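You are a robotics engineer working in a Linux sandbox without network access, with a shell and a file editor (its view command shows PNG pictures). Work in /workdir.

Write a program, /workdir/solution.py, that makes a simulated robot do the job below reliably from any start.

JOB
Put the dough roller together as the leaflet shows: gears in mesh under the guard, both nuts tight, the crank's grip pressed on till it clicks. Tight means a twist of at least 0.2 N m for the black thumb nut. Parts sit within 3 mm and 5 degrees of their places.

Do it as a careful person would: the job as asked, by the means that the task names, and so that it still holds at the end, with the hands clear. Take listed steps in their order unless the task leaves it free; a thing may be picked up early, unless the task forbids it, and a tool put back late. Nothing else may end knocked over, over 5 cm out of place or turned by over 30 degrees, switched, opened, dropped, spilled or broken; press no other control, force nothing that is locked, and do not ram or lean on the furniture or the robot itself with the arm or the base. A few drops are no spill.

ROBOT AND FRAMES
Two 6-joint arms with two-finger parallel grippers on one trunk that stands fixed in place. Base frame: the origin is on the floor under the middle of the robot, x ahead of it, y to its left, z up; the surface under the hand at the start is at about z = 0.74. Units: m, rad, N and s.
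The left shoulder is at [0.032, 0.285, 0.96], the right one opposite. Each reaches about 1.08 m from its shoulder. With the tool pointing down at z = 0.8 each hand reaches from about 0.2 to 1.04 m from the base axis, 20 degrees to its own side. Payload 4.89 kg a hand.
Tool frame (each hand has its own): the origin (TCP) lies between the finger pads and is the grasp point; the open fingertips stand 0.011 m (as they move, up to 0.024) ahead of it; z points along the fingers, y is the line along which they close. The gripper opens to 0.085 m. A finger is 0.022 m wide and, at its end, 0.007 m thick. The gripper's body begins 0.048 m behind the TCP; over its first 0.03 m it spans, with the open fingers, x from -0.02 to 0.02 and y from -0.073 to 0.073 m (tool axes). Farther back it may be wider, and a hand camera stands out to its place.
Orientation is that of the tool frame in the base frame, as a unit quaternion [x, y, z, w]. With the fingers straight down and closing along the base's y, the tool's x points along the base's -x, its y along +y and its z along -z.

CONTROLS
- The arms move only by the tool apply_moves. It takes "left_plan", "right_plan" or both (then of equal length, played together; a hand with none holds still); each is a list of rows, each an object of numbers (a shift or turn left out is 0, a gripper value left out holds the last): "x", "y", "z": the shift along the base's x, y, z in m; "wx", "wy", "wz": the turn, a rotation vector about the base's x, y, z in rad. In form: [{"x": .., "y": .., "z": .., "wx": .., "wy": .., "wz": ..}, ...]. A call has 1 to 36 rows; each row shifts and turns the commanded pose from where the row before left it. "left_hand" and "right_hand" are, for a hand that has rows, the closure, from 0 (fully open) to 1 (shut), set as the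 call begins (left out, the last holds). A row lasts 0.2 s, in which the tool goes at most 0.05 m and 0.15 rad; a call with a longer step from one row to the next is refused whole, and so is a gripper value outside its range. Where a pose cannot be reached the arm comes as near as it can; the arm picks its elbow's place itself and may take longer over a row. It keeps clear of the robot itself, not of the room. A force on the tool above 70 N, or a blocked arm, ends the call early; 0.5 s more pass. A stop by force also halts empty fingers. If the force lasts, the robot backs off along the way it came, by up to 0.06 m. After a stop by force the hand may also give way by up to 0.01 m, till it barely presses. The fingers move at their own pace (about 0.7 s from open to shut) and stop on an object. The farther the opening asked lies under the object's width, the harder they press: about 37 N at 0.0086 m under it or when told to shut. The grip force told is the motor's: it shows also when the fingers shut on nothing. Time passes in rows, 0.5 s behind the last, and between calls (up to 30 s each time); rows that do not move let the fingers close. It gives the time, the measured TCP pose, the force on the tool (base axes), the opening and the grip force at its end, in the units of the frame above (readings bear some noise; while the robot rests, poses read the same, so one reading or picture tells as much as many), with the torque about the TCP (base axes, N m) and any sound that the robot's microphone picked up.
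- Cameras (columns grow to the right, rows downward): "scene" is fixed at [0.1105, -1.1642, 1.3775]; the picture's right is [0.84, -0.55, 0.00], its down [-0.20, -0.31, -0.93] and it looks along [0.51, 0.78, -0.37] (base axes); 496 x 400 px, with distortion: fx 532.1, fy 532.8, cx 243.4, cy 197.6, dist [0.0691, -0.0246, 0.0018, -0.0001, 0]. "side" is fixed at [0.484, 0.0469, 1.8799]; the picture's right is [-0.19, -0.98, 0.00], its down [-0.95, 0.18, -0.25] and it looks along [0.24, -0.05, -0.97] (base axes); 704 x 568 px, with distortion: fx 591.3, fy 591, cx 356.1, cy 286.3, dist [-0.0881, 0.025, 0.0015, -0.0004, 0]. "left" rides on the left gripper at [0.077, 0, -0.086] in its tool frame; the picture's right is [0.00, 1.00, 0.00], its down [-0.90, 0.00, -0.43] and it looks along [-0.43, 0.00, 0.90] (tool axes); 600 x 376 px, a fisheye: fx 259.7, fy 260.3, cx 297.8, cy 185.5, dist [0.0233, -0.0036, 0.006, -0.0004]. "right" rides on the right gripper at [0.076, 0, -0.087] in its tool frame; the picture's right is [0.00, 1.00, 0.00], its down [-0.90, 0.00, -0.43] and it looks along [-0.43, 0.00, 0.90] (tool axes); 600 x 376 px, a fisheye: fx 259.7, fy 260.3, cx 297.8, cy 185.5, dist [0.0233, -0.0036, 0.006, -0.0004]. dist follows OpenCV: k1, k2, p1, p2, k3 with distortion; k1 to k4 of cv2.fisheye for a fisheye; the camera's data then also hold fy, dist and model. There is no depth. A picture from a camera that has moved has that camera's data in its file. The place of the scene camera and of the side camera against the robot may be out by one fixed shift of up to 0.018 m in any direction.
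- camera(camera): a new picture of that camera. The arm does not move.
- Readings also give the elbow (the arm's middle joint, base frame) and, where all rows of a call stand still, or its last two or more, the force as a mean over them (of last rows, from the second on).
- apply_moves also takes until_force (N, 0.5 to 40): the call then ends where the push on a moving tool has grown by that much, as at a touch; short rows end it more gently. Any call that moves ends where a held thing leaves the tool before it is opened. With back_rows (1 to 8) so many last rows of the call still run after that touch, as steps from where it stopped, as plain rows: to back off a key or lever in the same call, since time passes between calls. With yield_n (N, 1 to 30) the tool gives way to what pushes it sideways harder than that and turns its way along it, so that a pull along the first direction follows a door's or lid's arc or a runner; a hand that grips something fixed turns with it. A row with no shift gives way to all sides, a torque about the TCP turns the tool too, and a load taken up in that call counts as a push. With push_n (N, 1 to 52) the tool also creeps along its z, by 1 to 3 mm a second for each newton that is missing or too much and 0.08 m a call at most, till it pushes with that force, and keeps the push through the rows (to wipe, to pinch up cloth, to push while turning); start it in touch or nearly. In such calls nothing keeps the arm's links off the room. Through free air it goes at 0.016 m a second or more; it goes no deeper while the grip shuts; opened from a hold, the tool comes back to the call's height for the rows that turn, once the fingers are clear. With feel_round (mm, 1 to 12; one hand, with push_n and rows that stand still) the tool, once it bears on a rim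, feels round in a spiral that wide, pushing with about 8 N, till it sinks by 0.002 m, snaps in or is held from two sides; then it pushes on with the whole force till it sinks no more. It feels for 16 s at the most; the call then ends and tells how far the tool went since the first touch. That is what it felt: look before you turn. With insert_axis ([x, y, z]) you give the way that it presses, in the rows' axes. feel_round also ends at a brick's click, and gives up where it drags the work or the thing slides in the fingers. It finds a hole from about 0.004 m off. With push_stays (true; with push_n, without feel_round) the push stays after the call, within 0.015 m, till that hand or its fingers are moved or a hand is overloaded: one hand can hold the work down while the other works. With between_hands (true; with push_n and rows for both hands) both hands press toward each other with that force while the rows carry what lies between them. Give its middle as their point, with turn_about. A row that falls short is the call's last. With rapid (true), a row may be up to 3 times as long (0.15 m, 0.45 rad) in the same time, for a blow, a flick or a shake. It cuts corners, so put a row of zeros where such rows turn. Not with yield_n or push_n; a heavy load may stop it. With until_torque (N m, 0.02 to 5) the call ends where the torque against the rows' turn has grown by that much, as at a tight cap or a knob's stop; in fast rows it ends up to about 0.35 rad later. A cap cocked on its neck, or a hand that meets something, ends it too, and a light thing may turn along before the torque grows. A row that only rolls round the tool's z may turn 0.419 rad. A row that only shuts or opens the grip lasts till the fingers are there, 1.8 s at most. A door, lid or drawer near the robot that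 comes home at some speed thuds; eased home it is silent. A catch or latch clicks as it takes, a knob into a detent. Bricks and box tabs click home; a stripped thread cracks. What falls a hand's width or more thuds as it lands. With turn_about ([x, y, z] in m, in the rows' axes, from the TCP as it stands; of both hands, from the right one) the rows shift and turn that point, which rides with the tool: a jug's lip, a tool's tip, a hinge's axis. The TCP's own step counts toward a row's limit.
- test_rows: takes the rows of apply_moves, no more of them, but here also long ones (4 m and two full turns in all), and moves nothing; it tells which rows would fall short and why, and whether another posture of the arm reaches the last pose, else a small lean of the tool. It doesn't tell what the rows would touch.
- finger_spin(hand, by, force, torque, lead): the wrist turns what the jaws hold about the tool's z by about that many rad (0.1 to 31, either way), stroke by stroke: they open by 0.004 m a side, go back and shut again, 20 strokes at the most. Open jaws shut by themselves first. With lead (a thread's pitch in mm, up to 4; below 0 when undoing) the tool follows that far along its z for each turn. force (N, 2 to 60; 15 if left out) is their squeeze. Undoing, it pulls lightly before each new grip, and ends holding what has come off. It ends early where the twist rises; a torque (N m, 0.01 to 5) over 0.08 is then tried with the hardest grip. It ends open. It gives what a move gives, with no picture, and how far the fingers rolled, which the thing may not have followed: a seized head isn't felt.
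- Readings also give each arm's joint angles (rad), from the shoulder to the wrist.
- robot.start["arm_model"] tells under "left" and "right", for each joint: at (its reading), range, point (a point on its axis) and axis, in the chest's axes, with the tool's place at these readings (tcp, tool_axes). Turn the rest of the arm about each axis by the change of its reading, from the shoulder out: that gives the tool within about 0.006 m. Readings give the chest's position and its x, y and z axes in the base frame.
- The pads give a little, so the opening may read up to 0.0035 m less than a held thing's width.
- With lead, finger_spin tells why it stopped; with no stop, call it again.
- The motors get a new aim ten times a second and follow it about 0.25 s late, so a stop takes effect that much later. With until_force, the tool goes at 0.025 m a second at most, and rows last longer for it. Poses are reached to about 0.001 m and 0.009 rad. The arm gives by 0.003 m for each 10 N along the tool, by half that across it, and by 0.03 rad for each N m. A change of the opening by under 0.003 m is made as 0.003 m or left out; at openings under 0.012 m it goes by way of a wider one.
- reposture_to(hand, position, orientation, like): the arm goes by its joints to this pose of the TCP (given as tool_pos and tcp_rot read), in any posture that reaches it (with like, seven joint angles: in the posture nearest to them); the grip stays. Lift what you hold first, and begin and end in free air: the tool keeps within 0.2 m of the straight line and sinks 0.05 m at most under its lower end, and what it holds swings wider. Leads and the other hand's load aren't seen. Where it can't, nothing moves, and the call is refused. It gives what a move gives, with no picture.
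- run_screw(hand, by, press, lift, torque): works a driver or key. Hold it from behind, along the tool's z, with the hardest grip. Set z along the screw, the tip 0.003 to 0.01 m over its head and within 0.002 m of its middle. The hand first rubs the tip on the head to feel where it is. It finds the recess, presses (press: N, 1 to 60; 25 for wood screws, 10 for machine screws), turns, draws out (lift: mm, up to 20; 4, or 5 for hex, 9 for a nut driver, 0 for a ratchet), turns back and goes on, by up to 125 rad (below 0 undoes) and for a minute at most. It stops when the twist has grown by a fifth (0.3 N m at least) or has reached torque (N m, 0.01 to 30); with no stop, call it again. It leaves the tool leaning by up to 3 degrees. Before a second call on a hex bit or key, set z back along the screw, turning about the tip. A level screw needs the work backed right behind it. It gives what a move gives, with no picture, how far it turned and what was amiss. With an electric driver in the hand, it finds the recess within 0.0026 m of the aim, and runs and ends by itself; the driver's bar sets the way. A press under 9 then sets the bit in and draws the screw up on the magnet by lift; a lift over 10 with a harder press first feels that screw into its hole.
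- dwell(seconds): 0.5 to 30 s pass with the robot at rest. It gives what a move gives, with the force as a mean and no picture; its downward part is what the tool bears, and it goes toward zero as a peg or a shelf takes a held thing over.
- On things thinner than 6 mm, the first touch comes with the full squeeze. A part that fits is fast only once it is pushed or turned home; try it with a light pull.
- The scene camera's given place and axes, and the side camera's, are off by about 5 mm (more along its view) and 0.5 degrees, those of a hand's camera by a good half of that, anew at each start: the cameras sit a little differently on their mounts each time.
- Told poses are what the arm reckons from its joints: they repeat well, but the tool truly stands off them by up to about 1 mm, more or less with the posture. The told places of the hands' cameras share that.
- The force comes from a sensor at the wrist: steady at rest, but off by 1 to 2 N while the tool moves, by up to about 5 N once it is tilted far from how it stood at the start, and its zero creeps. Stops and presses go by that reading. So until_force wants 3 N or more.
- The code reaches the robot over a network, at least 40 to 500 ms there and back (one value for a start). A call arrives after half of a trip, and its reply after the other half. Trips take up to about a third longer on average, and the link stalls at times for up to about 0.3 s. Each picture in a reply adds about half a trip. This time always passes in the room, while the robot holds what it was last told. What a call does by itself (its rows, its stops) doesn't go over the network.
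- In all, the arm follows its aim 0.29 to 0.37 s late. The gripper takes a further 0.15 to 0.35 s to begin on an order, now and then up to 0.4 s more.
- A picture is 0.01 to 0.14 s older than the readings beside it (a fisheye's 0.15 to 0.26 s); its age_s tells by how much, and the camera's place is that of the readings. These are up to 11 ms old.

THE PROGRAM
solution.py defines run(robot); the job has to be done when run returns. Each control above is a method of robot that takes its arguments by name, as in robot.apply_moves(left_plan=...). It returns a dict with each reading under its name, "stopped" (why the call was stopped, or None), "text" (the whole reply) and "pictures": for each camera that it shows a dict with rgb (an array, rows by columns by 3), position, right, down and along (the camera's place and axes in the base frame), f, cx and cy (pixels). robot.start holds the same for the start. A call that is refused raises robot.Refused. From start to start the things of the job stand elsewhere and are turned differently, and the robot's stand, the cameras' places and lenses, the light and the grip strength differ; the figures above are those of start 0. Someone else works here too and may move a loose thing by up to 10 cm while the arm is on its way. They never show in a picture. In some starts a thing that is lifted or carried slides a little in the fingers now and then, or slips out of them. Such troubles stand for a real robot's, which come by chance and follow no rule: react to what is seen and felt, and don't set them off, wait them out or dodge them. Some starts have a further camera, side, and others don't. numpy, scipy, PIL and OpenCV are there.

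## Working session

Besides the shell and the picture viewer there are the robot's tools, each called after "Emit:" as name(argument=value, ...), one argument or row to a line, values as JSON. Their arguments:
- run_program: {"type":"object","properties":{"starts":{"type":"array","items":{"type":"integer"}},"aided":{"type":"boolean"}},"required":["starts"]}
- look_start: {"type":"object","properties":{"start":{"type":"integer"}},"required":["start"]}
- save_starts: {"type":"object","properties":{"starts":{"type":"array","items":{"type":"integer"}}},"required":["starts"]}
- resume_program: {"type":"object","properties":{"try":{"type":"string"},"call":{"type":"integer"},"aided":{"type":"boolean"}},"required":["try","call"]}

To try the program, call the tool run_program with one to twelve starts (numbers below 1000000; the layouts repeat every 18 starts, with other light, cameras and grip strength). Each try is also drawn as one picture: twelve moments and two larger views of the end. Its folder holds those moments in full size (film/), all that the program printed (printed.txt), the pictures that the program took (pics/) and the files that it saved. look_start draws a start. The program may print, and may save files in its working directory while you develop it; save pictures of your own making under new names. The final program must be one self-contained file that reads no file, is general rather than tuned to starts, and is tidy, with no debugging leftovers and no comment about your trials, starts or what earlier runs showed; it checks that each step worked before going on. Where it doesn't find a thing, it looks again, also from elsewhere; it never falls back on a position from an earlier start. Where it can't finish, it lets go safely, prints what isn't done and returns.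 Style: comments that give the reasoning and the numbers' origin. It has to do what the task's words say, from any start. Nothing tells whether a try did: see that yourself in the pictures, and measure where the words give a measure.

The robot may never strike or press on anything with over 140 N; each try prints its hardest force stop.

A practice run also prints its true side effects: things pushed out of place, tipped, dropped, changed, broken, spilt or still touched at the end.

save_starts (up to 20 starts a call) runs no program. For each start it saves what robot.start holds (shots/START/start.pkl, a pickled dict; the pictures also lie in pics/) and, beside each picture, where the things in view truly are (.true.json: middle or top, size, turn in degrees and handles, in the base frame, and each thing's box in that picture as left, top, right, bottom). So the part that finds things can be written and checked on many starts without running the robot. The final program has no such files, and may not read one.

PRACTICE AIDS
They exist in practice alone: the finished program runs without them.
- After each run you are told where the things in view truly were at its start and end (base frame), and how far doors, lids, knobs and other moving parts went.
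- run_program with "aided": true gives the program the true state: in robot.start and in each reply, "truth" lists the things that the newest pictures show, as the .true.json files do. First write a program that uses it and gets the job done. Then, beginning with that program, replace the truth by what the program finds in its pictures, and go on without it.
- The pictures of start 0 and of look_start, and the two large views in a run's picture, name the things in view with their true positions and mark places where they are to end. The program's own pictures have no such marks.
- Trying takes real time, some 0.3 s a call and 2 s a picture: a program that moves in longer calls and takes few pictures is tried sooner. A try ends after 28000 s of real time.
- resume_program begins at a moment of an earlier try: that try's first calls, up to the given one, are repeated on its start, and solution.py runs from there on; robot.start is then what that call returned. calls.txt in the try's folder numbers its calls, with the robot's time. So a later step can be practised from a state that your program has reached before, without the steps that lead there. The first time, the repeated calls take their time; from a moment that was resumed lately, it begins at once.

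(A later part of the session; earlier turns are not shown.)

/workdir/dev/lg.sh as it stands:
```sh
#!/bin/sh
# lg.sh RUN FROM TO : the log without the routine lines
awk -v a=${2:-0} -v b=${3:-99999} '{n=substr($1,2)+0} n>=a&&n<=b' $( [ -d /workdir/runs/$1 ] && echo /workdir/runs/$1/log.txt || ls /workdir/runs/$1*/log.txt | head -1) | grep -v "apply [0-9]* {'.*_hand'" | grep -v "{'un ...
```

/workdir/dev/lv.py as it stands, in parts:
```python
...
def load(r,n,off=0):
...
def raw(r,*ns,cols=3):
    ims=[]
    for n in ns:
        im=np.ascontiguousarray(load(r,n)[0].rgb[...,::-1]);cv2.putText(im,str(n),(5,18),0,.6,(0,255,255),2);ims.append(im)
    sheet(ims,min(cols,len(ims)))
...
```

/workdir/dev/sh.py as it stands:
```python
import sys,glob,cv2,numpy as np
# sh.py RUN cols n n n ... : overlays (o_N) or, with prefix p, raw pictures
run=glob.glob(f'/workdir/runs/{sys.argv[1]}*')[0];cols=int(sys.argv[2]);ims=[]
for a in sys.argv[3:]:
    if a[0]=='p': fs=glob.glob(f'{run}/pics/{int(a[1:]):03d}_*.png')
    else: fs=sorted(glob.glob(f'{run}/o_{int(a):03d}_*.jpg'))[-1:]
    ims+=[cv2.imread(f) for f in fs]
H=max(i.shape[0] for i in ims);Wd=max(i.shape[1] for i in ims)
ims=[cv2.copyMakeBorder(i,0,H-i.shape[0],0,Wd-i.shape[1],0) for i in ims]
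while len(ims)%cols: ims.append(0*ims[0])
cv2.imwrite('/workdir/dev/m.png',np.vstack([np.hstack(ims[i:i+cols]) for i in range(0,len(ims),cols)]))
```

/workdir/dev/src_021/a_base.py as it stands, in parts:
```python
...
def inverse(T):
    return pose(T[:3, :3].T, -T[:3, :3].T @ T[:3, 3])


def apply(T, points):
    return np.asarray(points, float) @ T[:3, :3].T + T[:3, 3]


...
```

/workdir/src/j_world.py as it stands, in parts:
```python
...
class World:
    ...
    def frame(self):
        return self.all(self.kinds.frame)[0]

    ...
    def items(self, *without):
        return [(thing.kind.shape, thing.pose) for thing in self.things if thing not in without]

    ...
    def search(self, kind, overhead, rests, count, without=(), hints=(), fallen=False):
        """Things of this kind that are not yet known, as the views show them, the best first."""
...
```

```bash
cd /workdir; grep -E "SETBACK|SLID|FIND|found|SITE|ASIDE|END|REFUSED|STEP|set_down|grab|screw|fitted thumb" runs/024_start42/log.txt | cut -c1-170 | sed 's/  */ /g; s/cpu[0-9]*//g; s/the commanded pose is now the measured one//' | sed -n 1,200p | awk 'NR<400' | head -120
```

```text
[74] STEP arrange t=193.9 
[74] SITE [-80. -40. 0.] [ -0. 0. -100.] 
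[79] grab left frame lean10 w13.2 play9 [ 82. 22.43 136.21]
[85] grab right frame lean30 w13.2 play9 [-82. -27. 137.88]
[105] STEP do drive roller t=323.2 
[109] grab left drive roller lean7 w33.8 play9 [12. -1.17 -8.92]
[132] STEP do bronze block at the gears' end t=389.4 
[138] grab right bronze block lean0 w20.9 play9 [ 0. 0. 19.4]
[145] SETBACK stopped in row 8 (right hand): the held thing left the tool;  < do fill take guarded >
[151] STEP do bronze block at the gears' end t=446.2 
[151] FIND AGAIN bronze block
[167] found [ 2.52 -0.4 0.29] [-0.77 0.26 -5.2 ]
[167] grab right bronze block lean1 w20.9 play9 [ 0. 0. 19.4]
[193] STEP do bronze block at the crank's end t=597.5 
[197] grab left bronze block lean15 w20.9 play9 [ 0. -2.59 19.74]
[223] STEP do top roller t=679.0 
[229] grab left top roller lean1 w33.8 play9 [12. -2.33 -8.69]
[251] STEP do keeper at the gears' end t=749.9 
[256] grab right keeper lean0 w20.9 play9 [ 0. 0. 18.]
[276] STEP do keeper at the crank's end t=820.3 
[281] grab right keeper lean15 w20.9 play9 [ 0. -1.55 13.2 ]
[301] STEP do guard t=884.6 
[306] grab right guard lean15 w54.8 play9 [ -3.11 0. 122.41]
[313] set_down right [ 770. -100. 740.]
[324] grab left guard lean0 w54.8 play9 [ 0. 0. 122.]
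[334] SETBACK stopped in row 35 (left hand): the held thing left the tool;  < do fill fit_in go >
[339] FIND AGAIN guard
[349] found [171.49 -19.99 27.66] [-125.78 14.82 126.66]
[349] STEP do guard t=1031.0 
[349] FIND AGAIN guard
[359] found [ 0.03 -0.23 0.22] [-0.07 -0.14 -0.01]
[359] SET ASIDE thumb nut
[363] grab left thumb nut lean0 w25.9 play9 [0. 0. 4.7]
[370] set_down left [510. 0. 740.]
[381] FIND AGAIN guard
[391] found [-144.55 17.94 0.08] [ 0.32 0.98 -179.76]
[391] grab left guard lean0 w21.0 play9 [ 0. -12. 134.]
[398] set_down left [830. -93. 767.4]
[409] grab left guard lean45 w21.0 play9 [ 0. -8.49 125.51]
[416] set_down left [590. 280. 740.]
[428] grab left guard lean0 w54.8 play9 [ 0. 0. 122.]
[448] HELD 1 479 619 SLID [ 0.25 -0.04 13.41 0.02 0.13 0.29] 0.95 1.29
[450] HELD 2 598 792 SLID [ 0.26 -0.06 13.42 0.02 0.12 0.16] 0.85 1.17
[460] STEP do top plate t=1438.1 
[465] grab right top plate lean0 w56.0 play9 [ 0. 0. -4.]
[486] STEP do thumb nut at the gears' end t=1504.9 
[491] grab left thumb nut lean0 w25.9 play9 [0. 0. 4.7]
[500] SETBACK stopped in row 17 (left hand): the held thing left the tool;  < do fill fit_in go >
[505] FIND AGAIN thumb nut
[515] found [-33.59 -18.33 1.41] [ -2.78 1.61 -153.16]
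[515] STEP do thumb nut at the gears' end t=1589.6 
[515] FIND AGAIN thumb nut
[525] found [-0.21 0.01 -0.05] [ -3.07 -0.04 -74.95]
[525] grab right thumb nut lean2 w25.9 play9 [0. 0. 4.7]
[546] screw [1.73 0.26 3.87]
[549] fitted thumb nut q0.04 [ 0.25 -0.25 0.15] [0.16 0.03 0. ] seat [ 82.25 -20.25 175.05]
[553] fitted thumb nut q0.09 [ 0.41 0.56 -0.04] [-0.66 0.07 0. ] seat [ 82.41 -19.44 174.86]
[555] fitted thumb nut q0.21 [ 0.45 -0.26 -0.1 ] [ 0.56 0.03 -0. ] seat [ 82.45 -20.26 174.8 ]
[557] fitted thumb nut q0.01 [-0.55 -0.05 0.08] [ 0.18 -0.02 -0. ] seat [ 81.45 -20.05 174.98]
[559] fitted thumb nut q0.01 [0.33 0.06 0.12] [-0.01 0.04 0. ] seat [ 82.33 -19.94 175.02]
[559] SETBACK the thumb nut does not sit at its place < do check >
[563] FIND AGAIN thumb nut
[573] found [ 36.68 138.75 -162.76] [-54.59 84.39 -76.74]
[573] STEP do thumb nut at the gears' end t=1806.4 
[573] FIND AGAIN thumb nut
[583] found [0.22 0.29 0.34] [23.76 -6.51 -1.56]
[583] grab left thumb nut lean10 w25.9 play9 [2.5 0. 9.7]
[590] set_down left [542.8 280. 752.95]
[601] grab left thumb nut lean60 w25.9 play9 [-0. 0. 9.7]
[608] set_down left [ 530. -200. 740.]
[609] SETBACK stopped in row 24 (left hand): the held thing left the tool;  < do fill set_down go >
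[614] FIND AGAIN crank grip
[624] found [-16.09 11.33 -0. ] [ 0. -0. -1.65]
[624] FIND AGAIN thumb nut
[634] found [-21.61 149.98 -25.17] [-29.12 -37.18 14.66]
[634] STEP do thumb nut at the gears' end t=1991.6 
[634] FIND AGAIN thumb nut
[644] found [0.14 0.24 0. ] [ 1.63 1.74 -0.48]
[644] grab left thumb nut lean2 w25.9 play4 [0. 0. 7.2]
[663] screw [-0.42 1.15 -2.78]
[664] screw [-1.37 0.97 -1.68]
[665] screw [-1.3 0.78 -1.18]
[666] screw [-1.55 0.83 -1.48]
[667] screw [-1.31 1.13 -1.47]
[668] screw [-0.58 1.16 -1.46]
[671] fitted thumb nut q0.70 [ 0.69 -1.05 -0.73] [0.89 0.05 0. ] seat [ 82.69 -21.05 174.17]
[674] fitted thumb nut q0.76 [ 0.32 1. -0.35] [0.03 0.03 0. ] seat [ 82.32 -19. 174.55]
[674] grab left thumb nut lean0 w25.9 play9 [0. 0. 7.2]
[681] screw [-0.58 -0.73 -0.95]
[682] screw [-0.44 -0.75 0.15]
[683] screw [0.12 0.69 3.46]
[686] fitted thumb nut q0.85 [-0.05 1.28 -0.72] [-0.26 -0.08 -0. ] seat [ 81.95 -18.72 174.18]
[689] fitted thumb nut q0.81 [ 1.06 -0.28 -0.4 ] [-0.36 0.08 0. ] seat [ 83.06 -20.28 174.5 ]
[689] SETBACK the thumb nut is not fast < do >
[693] STEP do thumb nut at the gears' end t=2710.5 
[695] fitted thumb nut q0.84 [-0.21 0.89 -0.3 ] [0.27 0.03 0. ] seat [ 81.79 -19.11 174.6 ]
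[697] fitted thumb nut q0.76 [ 0.82 -0.28 -0.37] [-0.09 0.07 0. ] seat [ 82.82 -20.28 174.53]
[697] grab left thumb nut lean0 w25.9 play9 [0. 0. 7.2]
[704] screw [-0.62 -0.57 -0.47]
[705] screw [-0.8 0.55 0.33]
[706] screw [-1.79 -0.98 3.63]
[707] screw [-0.06 0.02 5.53]
[708] screw [-0.27 -0.16 5.63]
[709] screw [ 0.12 -0.04 5.93]
[712] fitted thumb nut q0.67 [ 1.02 -0.74 -0.72] [ 1. 0.04 -0. ] seat [ 83.02 -20.74 174.18]
[715] fitted thumb nut q0.81 [ 0.74 1.01 -0.36] [-0.04 0.08 0. ] seat [ 82.74 -18.99 174.54]
[715] SETBACK the thumb nut is not fast < do >
[719] STEP do thumb nut at the gears' end t=3137.4 
[721] fitted thumb nut q0.79 [-0.07 -0.72 -0.36] [0.55 0.01 0. ] seat [ 81.93 -20.72 174.54]
[723] fitted thumb nut q0.80 [ 0.94 0.77 -0.5 ] [-0.14 0.1 -0. ] seat [ 82.94 -19.23 174.4 ]
[723] grab left thumb nut lean0 w25.9 play9 [0. 0. 7.2]
[730] screw [-0.29 -0.69 -0.7 ]
[731] screw [-1.24 -0.73 -0.6 ]
[732] screw [-1.31 0.33 -1.01]
[733] screw [ 0.02 -1.19 0.1 ]
[734] screw [-1.25 0.12 3.5 ]
[737] fitted thumb nut q0.85 [-1.06 1.13 -0.74] [ 0.02 -0.11 -0. ] seat [ 80.94 -18.87 174.16]
[740] fitted thumb nut q0.84 [ 0.09 -0.72 -0.42] [ 0.06 -0.03 -0. ] seat [ 82.09 -20.72 174.48]
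[740] SETBACK the thumb nut is not fast < do >
[744] STEP do thumb nut at the gears' end t=3469.1 
```

```bash
cd /workdir; dev/lg.sh 024_start45 96 215 150 | grep -v "\. apply" | sed 's/the commanded pose is now the measured one//' | head -60
```

```text
[96] frame q1.20 [ 0.32 -0.29 0.3 ] [ 0.01 0.01 -0. ]
[96] HELD 1 53 54 [-0.38 -0.08 -0.44 -0.08 1.14 0.13] 1.14 1.14
[96] held q1.14 [ 0.01 0. -0.56] [ 0.06 -0.25 0.01]
[98] settle 2 [0.03 0.06 0.31] [ 0.25 -0.22 0.37]
[99] enter [0. 0. 0. 0.] -0.5
[102] frame q1.15 [-0.07 -0.1 -0.13] [-0.02 0. -0.03]
[102] fitted drive roller q1.48 [-0.08 0.16 0.18] [ 1.15 -0.14 0.26] seat [-0.08 0.16 98.28]
[102] STEP do bronze block at the gears' end t=301.8 cpu50
[107] measure bronze block [105, 107] True q0.98 lead29 [-0.26 -0.01 -0.01] [-0.01 -0. -0.14]
[107] grab left bronze block lean0 w20.9 play9 [ 0. 0. 19.4]
[110] measure bronze block [110] True q1.16 lead58 [ 0.84 0.52 -0.01] [ 0.01 0.02 -0.22]
[115] SETBACK stopped in row 18 (left hand): the held thing left the tool;  < do fill fit_in go >
[120] measure frame [118, 120] True q0.94 lead30 [-0.01 -0.25 -0.13] [ 0.1 0.04 -0.01]
[120] FIND AGAIN bronze block
[130] measure bronze block [128, 130] True q1.13 lead0 [ 0.2 0.11 -0.11] [-0.43 0.12 -0.32]
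[130] found [ 14.04 -12.29 15.69] [-21.84 88.11 31.83]
[130] STEP do bronze block at the gears' end t=378.4 cpu78
[130] FIND AGAIN bronze block
[140] measure bronze block [138, 140] True q1.14 lead0 [-0.07 0.01 0.01] [-0.16 0.42 -0.23]
[140] found [-0.16 -0.06 -0.28] [-0.02 0.21 0.27]
[140] SET ASIDE thumb nut
[144] measure thumb nut [142, 144] True q1.11 lead42 [-0.19 0.09 -0.01] [-0. 0. 0.02]
[144] grab left thumb nut lean0 w25.9 play9 [0. 0. 4.7]
[147] measure thumb nut [147] True q1.18 lead50 [ 0.02 -0. -0.01] [-0. 0.01 -0. ]
[151] set_down left [550. 0. 740.]
[153] HELD 1 106 106 [-1.2 -0.03 1.61 0.04 -2.07 -0. ] 0.93 0.93
[153] held q0.93 [0.06 0.03 0.3 ] [0. 0.79 0. ]
[162] measure thumb nut [160, 162] True q1.02 lead73 [ 0.4 0.58 -0.03] [-0. 0. 0.04]
[162] FIND AGAIN bronze block
[172] measure bronze block [170, 172] True q1.05 lead0 [ 0.14 0.23 -0.22] [ 1.14 -0.82 -0.09]
[172] found [ 0.09 -0.09 0.29] [-0.02 -0.15 0.09]
[172] SET ASIDE top roller
[176] measure top roller [174, 176] True q0.90 lead77 [-0.05 0.3 -0. ] [ 0. 0. -0.73]
[176] SETBACK the top roller cannot be put out of the way < do fill make_room set_aside >
[180] measure frame [178, 180] True q1.06 lead30 [-0.04 -0.1 -0.01] [ 0.03 -0.02 0.01]
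[180] STEP do bronze block at the gears' end t=572.0 cpu140
[180] FIND AGAIN bronze block
[190] measure bronze block [188, 190] True q1.13 lead0 [-0.01 -0.02 -0.02] [-0.23 0.58 -0.28]
[190] found [-0.01 0.09 -0. ] [-0.12 -0.18 -0.28]
[190] SET ASIDE top roller
[194] measure top roller [192, 194] True q1.06 lead99 [-0.02 -0.11 -0.02] [-0. 0. 0.01]
[194] SETBACK the top roller cannot be put out of the way < do fill make_room set_aside >
[198] measure frame [196, 198] True q1.04 lead30 [-0.1 0.08 0.03] [-0.01 0.01 0.01]
[198] STEP do bronze block at the gears' end t=638.5 cpu167
[198] FIND AGAIN bronze block
[208] measure bronze block [206, 208] True q1.15 lead0 [-0.11 -0.03 -0.03] [-0.13 0.57 -0.33]
[208] found [-0.05 -0.05 -0.23] [0.05 0.07 0.14]
[208] SET ASIDE top roller
[212] measure top roller [210, 212] True q1.02 lead30 [ 0.23 -0.03 -0.01] [ 0.01 -0. -0.01]
[212] SETBACK the top roller cannot be put out of the way < do fill make_room set_aside >
```

```bash
cd /workdir; dev/lg.sh 024_start42 540 549 330 | cut -c1-330; dev/lg.sh 024_start42 624 668 200 | grep -E "measure|held|HELD|enter|finge|TEXT" | cut -c1-260 | head -16; ls runs/024_start42 | grep -E "^o_(54|63|64|65|66|67)" | tr '\n' ' '; python3 dev/sh.py 024_start42 4 541 549 634 644 648 655 671 674
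```

```text
[541] frame q1.22 [-0.13 0.26 0.29] [ 0.01 0.01 -0.03]
[541] HELD 1 107 114 [ 2.27 -0. -2.52 -0.01 3.4 -0. ] 0.71 0.81
[541] held q0.71 [-0.13 -0. -0.1 ] [-0. -0.2 0. ]
[544] settle 3 [-0.13 -0.06 -0.37] [0.08 0.32 0.26]
[545] . apply 21 {'uf': 8.0} t=1702.9 F[-1.1 -0.6 1.9] M[ 0.09 -0.12 -0.01] w24.8 stopped in row 16 (right hand): FORCE
[545] enter [0. 0. 0. 0.] 5.8
[546] . finge 0 {'hand': 'right', 'by': 31, 'lead': 1.0, 'torque': 0.3} t=1726.1 F[-1.1 -0.7 1.2] M[ 0.11 -0.11 0.04] w5.6 the grip shut on nothing thud
[546] TEXT ['heard: thud', 'fingers rolled: 5.061', 'strokes: 2', 'stopped: the grip shut on nothing']
[546] screw [1.73 0.26 3.87]
[549] frame q1.24 [-0.32 -0.32 -0.58] [-0.01 -0.03 0.04]
[549] fitted thumb nut q0.04 [ 0.25 -0.25 0.15] [0.16 0.03 0. ] seat [ 82.25 -20.25 175.05]
[624] measure crank grip [622, 624] True q1.13 lead51 [ 0.2 -0.1 -0.05] [ 0. -0. -0.17]
[634] measure thumb nut [632, 634] True q0.94 lead14 [-0.08 0.14 -0.11] [ 0.87 -0.44 -0.03]
[644] measure thumb nut [642, 644] True q1.01 lead17 [ 0.15 0.08 -0.06] [ 0.9 0.15 -0.1 ]
[647] measure thumb nut [647] True q0.99 lead16 [-0.14 -0.07 0.08] [ 0.8 0.77 -0.44]
[653] HELD 1 93 98 [ 2.09 0.21 -2.4 -0.06 -18.7 -0.03] 0.7 0.66
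[653] held q0.70 [0.34 0.08 0.09] [-0.05 0.02 -0.01]
[658] HELD 1 95 98 [ 3.72 0.1 -4.19 0.03 -14.22 -0. ] 0.72 0.66
[658] held q0.72 [0.1 0.06 0.02] [-0.03 -0.93 -0. ]
[662] enter [0. 0. 0. 0.] -3.7
[663] . finge 0 {'hand': 'left', 'by': 31, 'lead': 1.0, 'torque': 0.3} t=2144.4 F[-0.4 -0.3 -0.2] M[ 0.03 -0.06 -0.01] w38.3 
[663] TEXT ['fingers rolled: 15.882', 'strokes: 6']
[664] . finge 0 {'hand': 'left', 'by': 31, 'lead': 1.0, 'torque': 0.3} t=2207.3 F[-0.1 -0.4 0. ] M[ 0.06 -0.01 0.02] w38.3 
[664] TEXT ['fingers rolled: 15.708', 'strokes: 6']
[665] . finge 0 {'hand': 'left', 'by': 31, 'lead': 1.0, 'torque': 0.3} t=2282.7 F[-0.1 0.2 0.2] M[-0.05 0. -0.01] w38.3 
[665] TEXT ['fingers rolled: 15.708', 'strokes: 6']
[666] . finge 0 {'hand': 'left', 'by': 31, 'lead': 1.0, 'torque': 0.3} t=2344.3 F[-0.6 -0.3 0. ] M[ 0.05 -0.08 -0.01] w38.3 
o_541_h.jpg o_549_f.jpg o_634_m.jpg o_644_m.jpg o_647_m.jpg o_653_h.jpg o_658_h.jpg o_671_f.jpg o_674_f.jpg 
```

```bash
cd /workdir; ls runs/024_start42 | grep -E "^o_(39|49|51|52|53)" | tr '\n' ' '; python3 dev/sh.py 024_start42 4 515 525 528 541 644 647 653 674
```

```text
o_391_m.jpg o_394_m.jpg o_491_m.jpg o_495_m.jpg o_515_m.jpg o_525_m.jpg o_529_m.jpg o_536_h.jpg 
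```

View /workdir/dev/m.png

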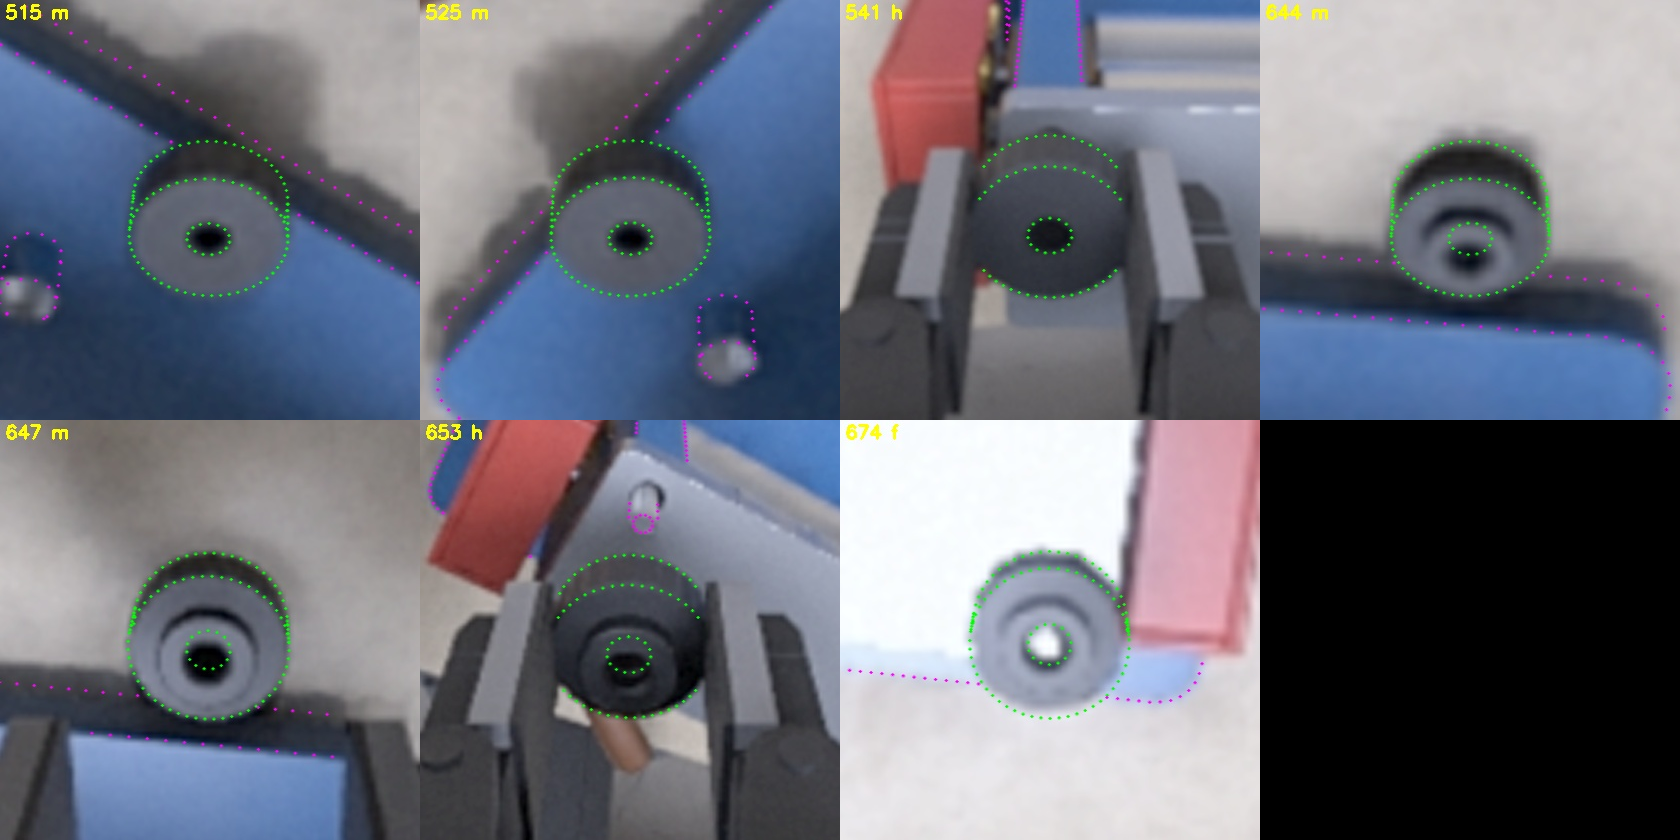

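```bash
cd /workdir/dev; cat > t9.py <<'EOF'
from lv import *
np.set_printoptions(precision=3,suppress=True,linewidth=200)
v,W=load('024_start45',178)
b=[t for t in W.things if t.fallen or t.kind.name=='bronze block']
for t in b: print(inverse(W.frame.pose)@t.pose, apply(inverse(W.frame.pose),t.middle))
raw('024_start45',118,128,130,138,cols=2)
EOF
python3 t9.py; sed -n 25,62p ../src/e_parts.py; sed -n 72,96p ../src/g_kin.py
```

```text
[[ 0.309  0.68   0.665  0.018]
 [ 0.252  0.615 -0.747  0.056]
 [-0.917  0.398  0.019  0.03 ]
 [ 0.     0.     0.     1.   ]] [0.03  0.043 0.031]
[[ 0.994 -0.11   0.001 -0.147]
 [ 0.11   0.994  0.    -0.202]
 [-0.001 -0.     1.     0.   ]
 [ 0.     0.     0.     1.   ]] [-0.147 -0.202  0.018]
def frame_shape():
    solids = [prism(rounded(-97.8, 129.8, -94.9, 94.9, 11.5), 0, BASE_TOP + 0.1),
              box(98.6, 113.6, -23.9, 23.9, BASE_TOP + 0.1, 28.3),
              box(118.9, 124.2, -20, 20, BASE_TOP + 0.1, 28.3)]
    for s in (1, -1):
        x0, x1 = s * 75.4, s * 88.6
        solids += [box(x0, x1, -27.85, 27.85, BASE_TOP + 0.1, 91.3),
                   lathe([(POST_TOP, 3), (STUD_TOP - 1, 3), (STUD_TOP, 2)], (s * POST_X, -s * STUD_Y), creases=(2,))]
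        for t in (1, -1):
            prong = [(12.1, LEDGE), (27.85, LEDGE), (27.85, POST_TOP), (14.1, POST_TOP), (12.1, POST_TOP - 2)]
            solids += [prism([(t * y, z) for y, z in prong], x0, x1, "x"),
                       lathe([(BASE_TOP, 4.9), (26, 4.9), (29, 3.1)], (s * 45, t * 60), creases=(0, 1)),
                       *notched(t, 91.3, LEDGE, 27.85, 2, x0, x1)]
    return Shape(solids, step=3)


def hexagon():
    """The drive roller's end, 10 mm across its flats, and the chamfer at its tip."""
    corner = np.arange(6) * np.pi / 3
    section = np.c_[np.cos(corner), np.sin(corner)]
    rim, tip = along_axis(*5.8 * section.T, -113.5, "x"), along_axis(*4.5 * section.T, -115, "x")
    return [prism(5.8 * section, -113.5, SHOULDER, "x"), Solid(np.r_[rim, tip], [*zip(tip, np.roll(tip, 1, 0))])]


def roller_shape(drive):
    """Along x as in the frame. A tooth points along z; so does a flat of the drive roller's hexagon."""
    solids = [lathe([(-71.6, 15.9), (-70.7, 16.9), (70.7, 16.9), (71.6, 15.9)], axis="x", creases=(1, 2)),
              lathe([(71.6, 6), (96.9, 6)], axis="x"),
              lathe([(SHOULDER if drive else -92.3, 6), (-71.6, 6)], axis="x"),
              lathe([(96.9, 14), (106.9, 14)], axis="x", creases=())]
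    solids += hexagon() * drive
    tooth = np.array([(13.5, -2.6), (17, -2.3), (20.2, -0.7), (20.2, 0.7), (17, 2.3), (13.5, 2.6)])
    solids += [prism(tooth @ turn(EZ, 30 * k)[:2, :2], 96.9, 106.9, "x") for k in range(12)]
    return Shape(solids, step=2.5)


def block_shape(height, seat=None):
    solids = [box(-10.45, 10.45, -11.25, 11.25, 0, seat or height)]


def strain(q):
    """0 for a comfortable posture, growing toward the joints' limits, infinite beyond them."""
    room = np.nan_to_num(np.minimum(q - JOINT_LOW, JOINT_HIGH - q), nan=-1.0)
    return np.where(room.min(-1) > 0, (np.maximum(0, 1 - room / 0.4) ** 2).sum(-1), np.inf)


@functools.lru_cache
def hand_spheres(opening):
    """Last wrist link, camera, the box opposite it and the gripper as spheres (x, y, z, radius) in the tool frame."""
    inner, tip = opening / MM / 2, finger_lead(opening) / MM
    rows = [(0, 0, z, 42) for z in range(-115, -250, -30)]
    rows += [(82, 0, -98, 26), (58, 0, -118, 15), (0, 0, -80, 20)]
    rows += [(-44, y, z, 15) for y in (-8, 8) for z in (-100, -118)]
    for s in (1, -1):
        rows += [(x, s * (inner + 3.7), z, 3.7) for x in (-7.3, 0, 7.3)
                 for z in np.linspace(tip - 33.8, tip - 3.7, 5)]
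        rows += [(x, s * (inner + y), tip - 0.5, 0.5) for x in (-10.5, 10.5) for y in (0.5, 6.5)]
        rows += [(0, s * (inner + 9), tip - back, 6) for back in (25, 35)]
        rows += [(x, s * (inner + y), tip - back, 7.5) for x in (-6.5, 6.5) for y, back in ((16, 46), (25.5, 51))]
        rows += [(x, s * (13 + t * (inner - 5.5)), -77.5 + t * (tip + 33), 6.5)
                 for x in (-13, 0, 13) for t in np.linspace(0, 1, 5)]
        rows += [(0, s * (55 + inner / 6), -64 - inner * 0.56, 14), (0, s * 35, -85, 20),
                 (0, s * (40 + inner * 0.6), -55 - inner * 0.2, 13)]
```

View /workdir/dev/m.png

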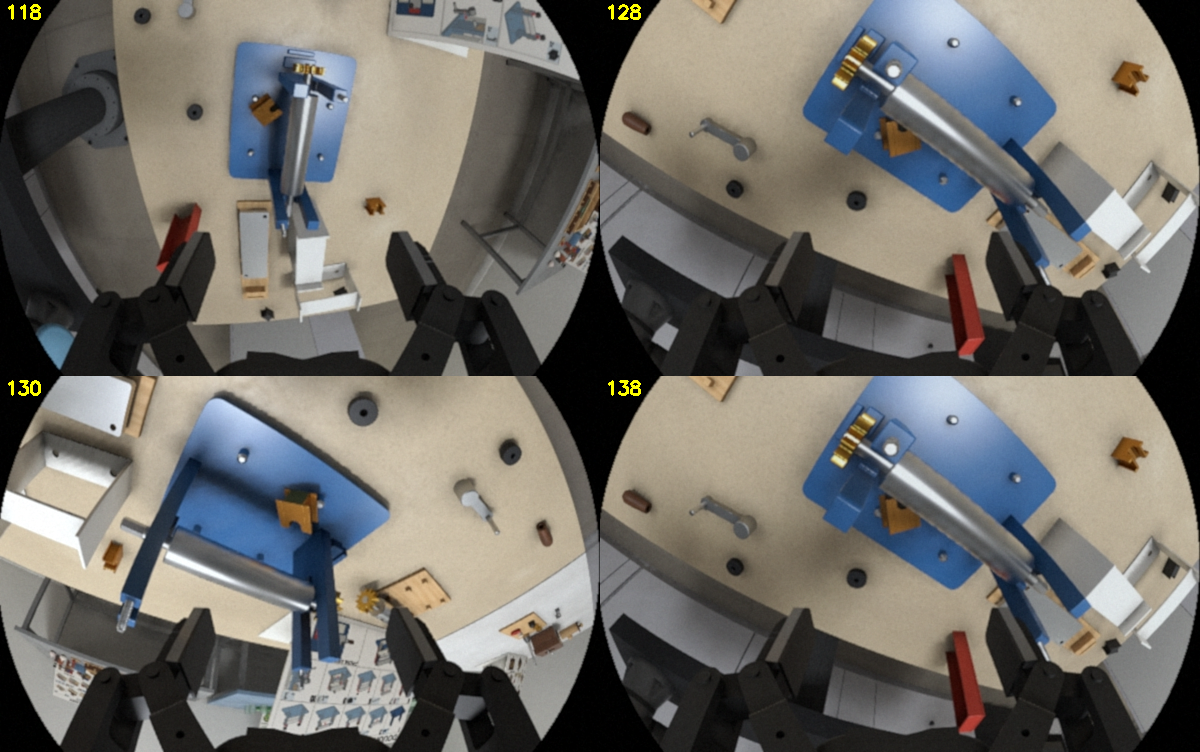

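```bash
cd /workdir; grep -B7 -A8 "SETBACK the crank is not" runs/024_start43/log.txt | grep -v "\. apply" | cut -c1-170; python3 - <<'EOF'
import re,glob,collections,numpy as np
D=collections.defaultdict(list);E=[]
for f in glob.glob('/workdir/runs/02[014]_*/log.txt'):
    k=None
    for l in open(f):
        m=re.search(r' grab \w+ (.*) lean',l)
        if m:k=m[1]
        m=re.search(r'HELD 1 (-?\d+) (-?\d+) (SLID)? *\[.*\] ([\d.]+) ([\d.]+)',l)
        if m and not m[3]: D[k].append((float(m[4]),float(m[5])-float(m[4]),int(m[2])-int(m[1])))
        m=re.search(r'enter .* (-?[\d.]+)$',l)
        if m and k=='thumb nut':E.append(float(m[1]))
for k,v in D.items():
    v=np.array(v);print(k,len(v),'q',np.percentile(v[:,0],[2,10,50]).round(2),'doubt',((v[:,1]>.08)&(v[:,2]>0)).mean().round(2),'<.8',(v[:,0]<.8).mean().round(2))
print(sorted(E))
EOF
```

```text
[518]   frame q0.20 [0. 0. 0.] [0. 0. 0.]
[518]   HELD 1 160 161  [ 0.55  0.02 -0.67 -0.02  1.12  0.04] 1.08 1.1
[518]   held q1.08 [-0.91  0.32  0.79] [-0.09  3.67  0.21]
[518]   crank -5.0 [-15.27 -11.53  -7.    -4.01  -3.99   0.83   4.01] [-39.3  -32.15 -27.55  -5.7   -6.3  -31.37 -42.74] 0.3350274331519389
[518]   crank roll -5.0
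[519] SETBACK the crank is not on its shaft < do fill fit_in line_up >
[519]  set_down left [409.68 338.82 748.77]
[521]   HELD 1 173 175  [ 0.69  0.   -0.87  0.    0.81  0.  ] 1.17 1.18
[521]   held q1.17 [0.04 0.06 0.01] [-0.02  0.42 -0.01]
[530]   measure frame [528, 530] True q1.16 lead30 [-0.27 -0.3  -0.06] [-0.07 -0.   -0.06]
drive roller 41 q [0.54 0.91 1.09] doubt 0.02 <.8 0.1
bronze block 84 q [1.08 1.14 1.27] doubt 0.02 <.8 0.0
top roller 41 q [0.52 0.92 1.25] doubt 0.0 <.8 0.1
keeper 86 q [0.79 0.88 1.06] doubt 0.07 <.8 0.02
guard 50 q [0.82 0.93 1.23] doubt 0.02 <.8 0.0
thumb nut 79 q [0.72 0.85 0.98] doubt 0.05 <.8 0.08
top plate 45 q [0.68 0.74 0.96] doubt 0.0 <.8 0.18
dough table 82 q [1.02 1.09 1.26] doubt 0.0 <.8 0.0
crank 55 q [0.55 0.6  0.8 ] doubt 0.07 <.8 0.49
crank grip 60 q [0.71 0.82 0.95] doubt 0.02 <.8 0.05
[-3.7, 4.9, 5.1, 5.2, 5.2, 5.3, 5.3, 5.3, 5.4, 5.4, 5.4, 5.5, 5.5, 5.5, 5.5, 5.5, 5.5, 5.6, 5.6, 5.6, 5.6, 5.6, 5.6, 5.7, 5.7, 5.7, 5.7, 5.8, 5.8, 5.9, 5.9, 5.9, 5.9, 5.9, 6.0, 6.0, 6.0, 6.0, 6.0, 6.0, 6.0, 6.1, 6.3, 6.3, 10.0, 10.1]
```

```bash
cd /workdir; ls; ls src dev; wc -l src/*; ls runs | tail -20
```

```text
dev
pics
runs
shots
solution.py
src
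start0
dev:
build.sh
c0.py
cal8.pkl
cam.py
col.py
core.py
d1.txt
d2.txt
debug.py
det.py
dry.py
dry_a.txt
dry_b.txt
e1.py
ed.py
exp1.py
exp2.py
explore.py
fit1.pkl
fit1.py
fit2.pkl
fit2.py
held_019.pkl
held_020.pkl
hx.py
kin0.py
lg.sh
lib0.py
lv.py
m.png
m2.png
m3.png
mock.py
ortho.py
plan.py
pm.py
rv.py
sh.py
side0.png
side1.png
side2.png
src_017
src_019
src_020
src_021
src_old
st0.pkl
st17.pkl
st3.pkl
survey_run.py
t.py
t1.py
t2.py
t3.py
t4.py
t5.py
t9.py
tri.py
truth.py
x1.py
x2.py

src:
a_base.py
b_shape.py
c_grip.py
d_view.py
e_parts.py
f_kinds.py
g_kin.py
h_arms.py
i_find.py
j_world.py
k_mover.py
l_plan.py
m_eyes.py
n_hands.py
o_places.py
p_site.py
q_job.py
   108 src/a_base.py
   152 src/b_shape.py
    32 src/c_grip.py
   207 src/d_view.py
   133 src/e_parts.py
   132 src/f_kinds.py
   172 src/g_kin.py
    94 src/h_arms.py
   240 src/i_find.py
   128 src/j_world.py
   245 src/k_mover.py
   146 src/l_plan.py
   306 src/m_eyes.py
   172 src/n_hands.py
   130 src/o_places.py
   188 src/p_site.py
   359 src/q_job.py
  2944 total
021_start29
021_start30
021_start36
021_start37
021_start38
021_start39
021_start40
021_start41
022_start36
023_start36
024_start42
024_start43
024_start45
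024_start46
024_start48
024_start49
024_start50
024_start53
024_start54
024_start56
```

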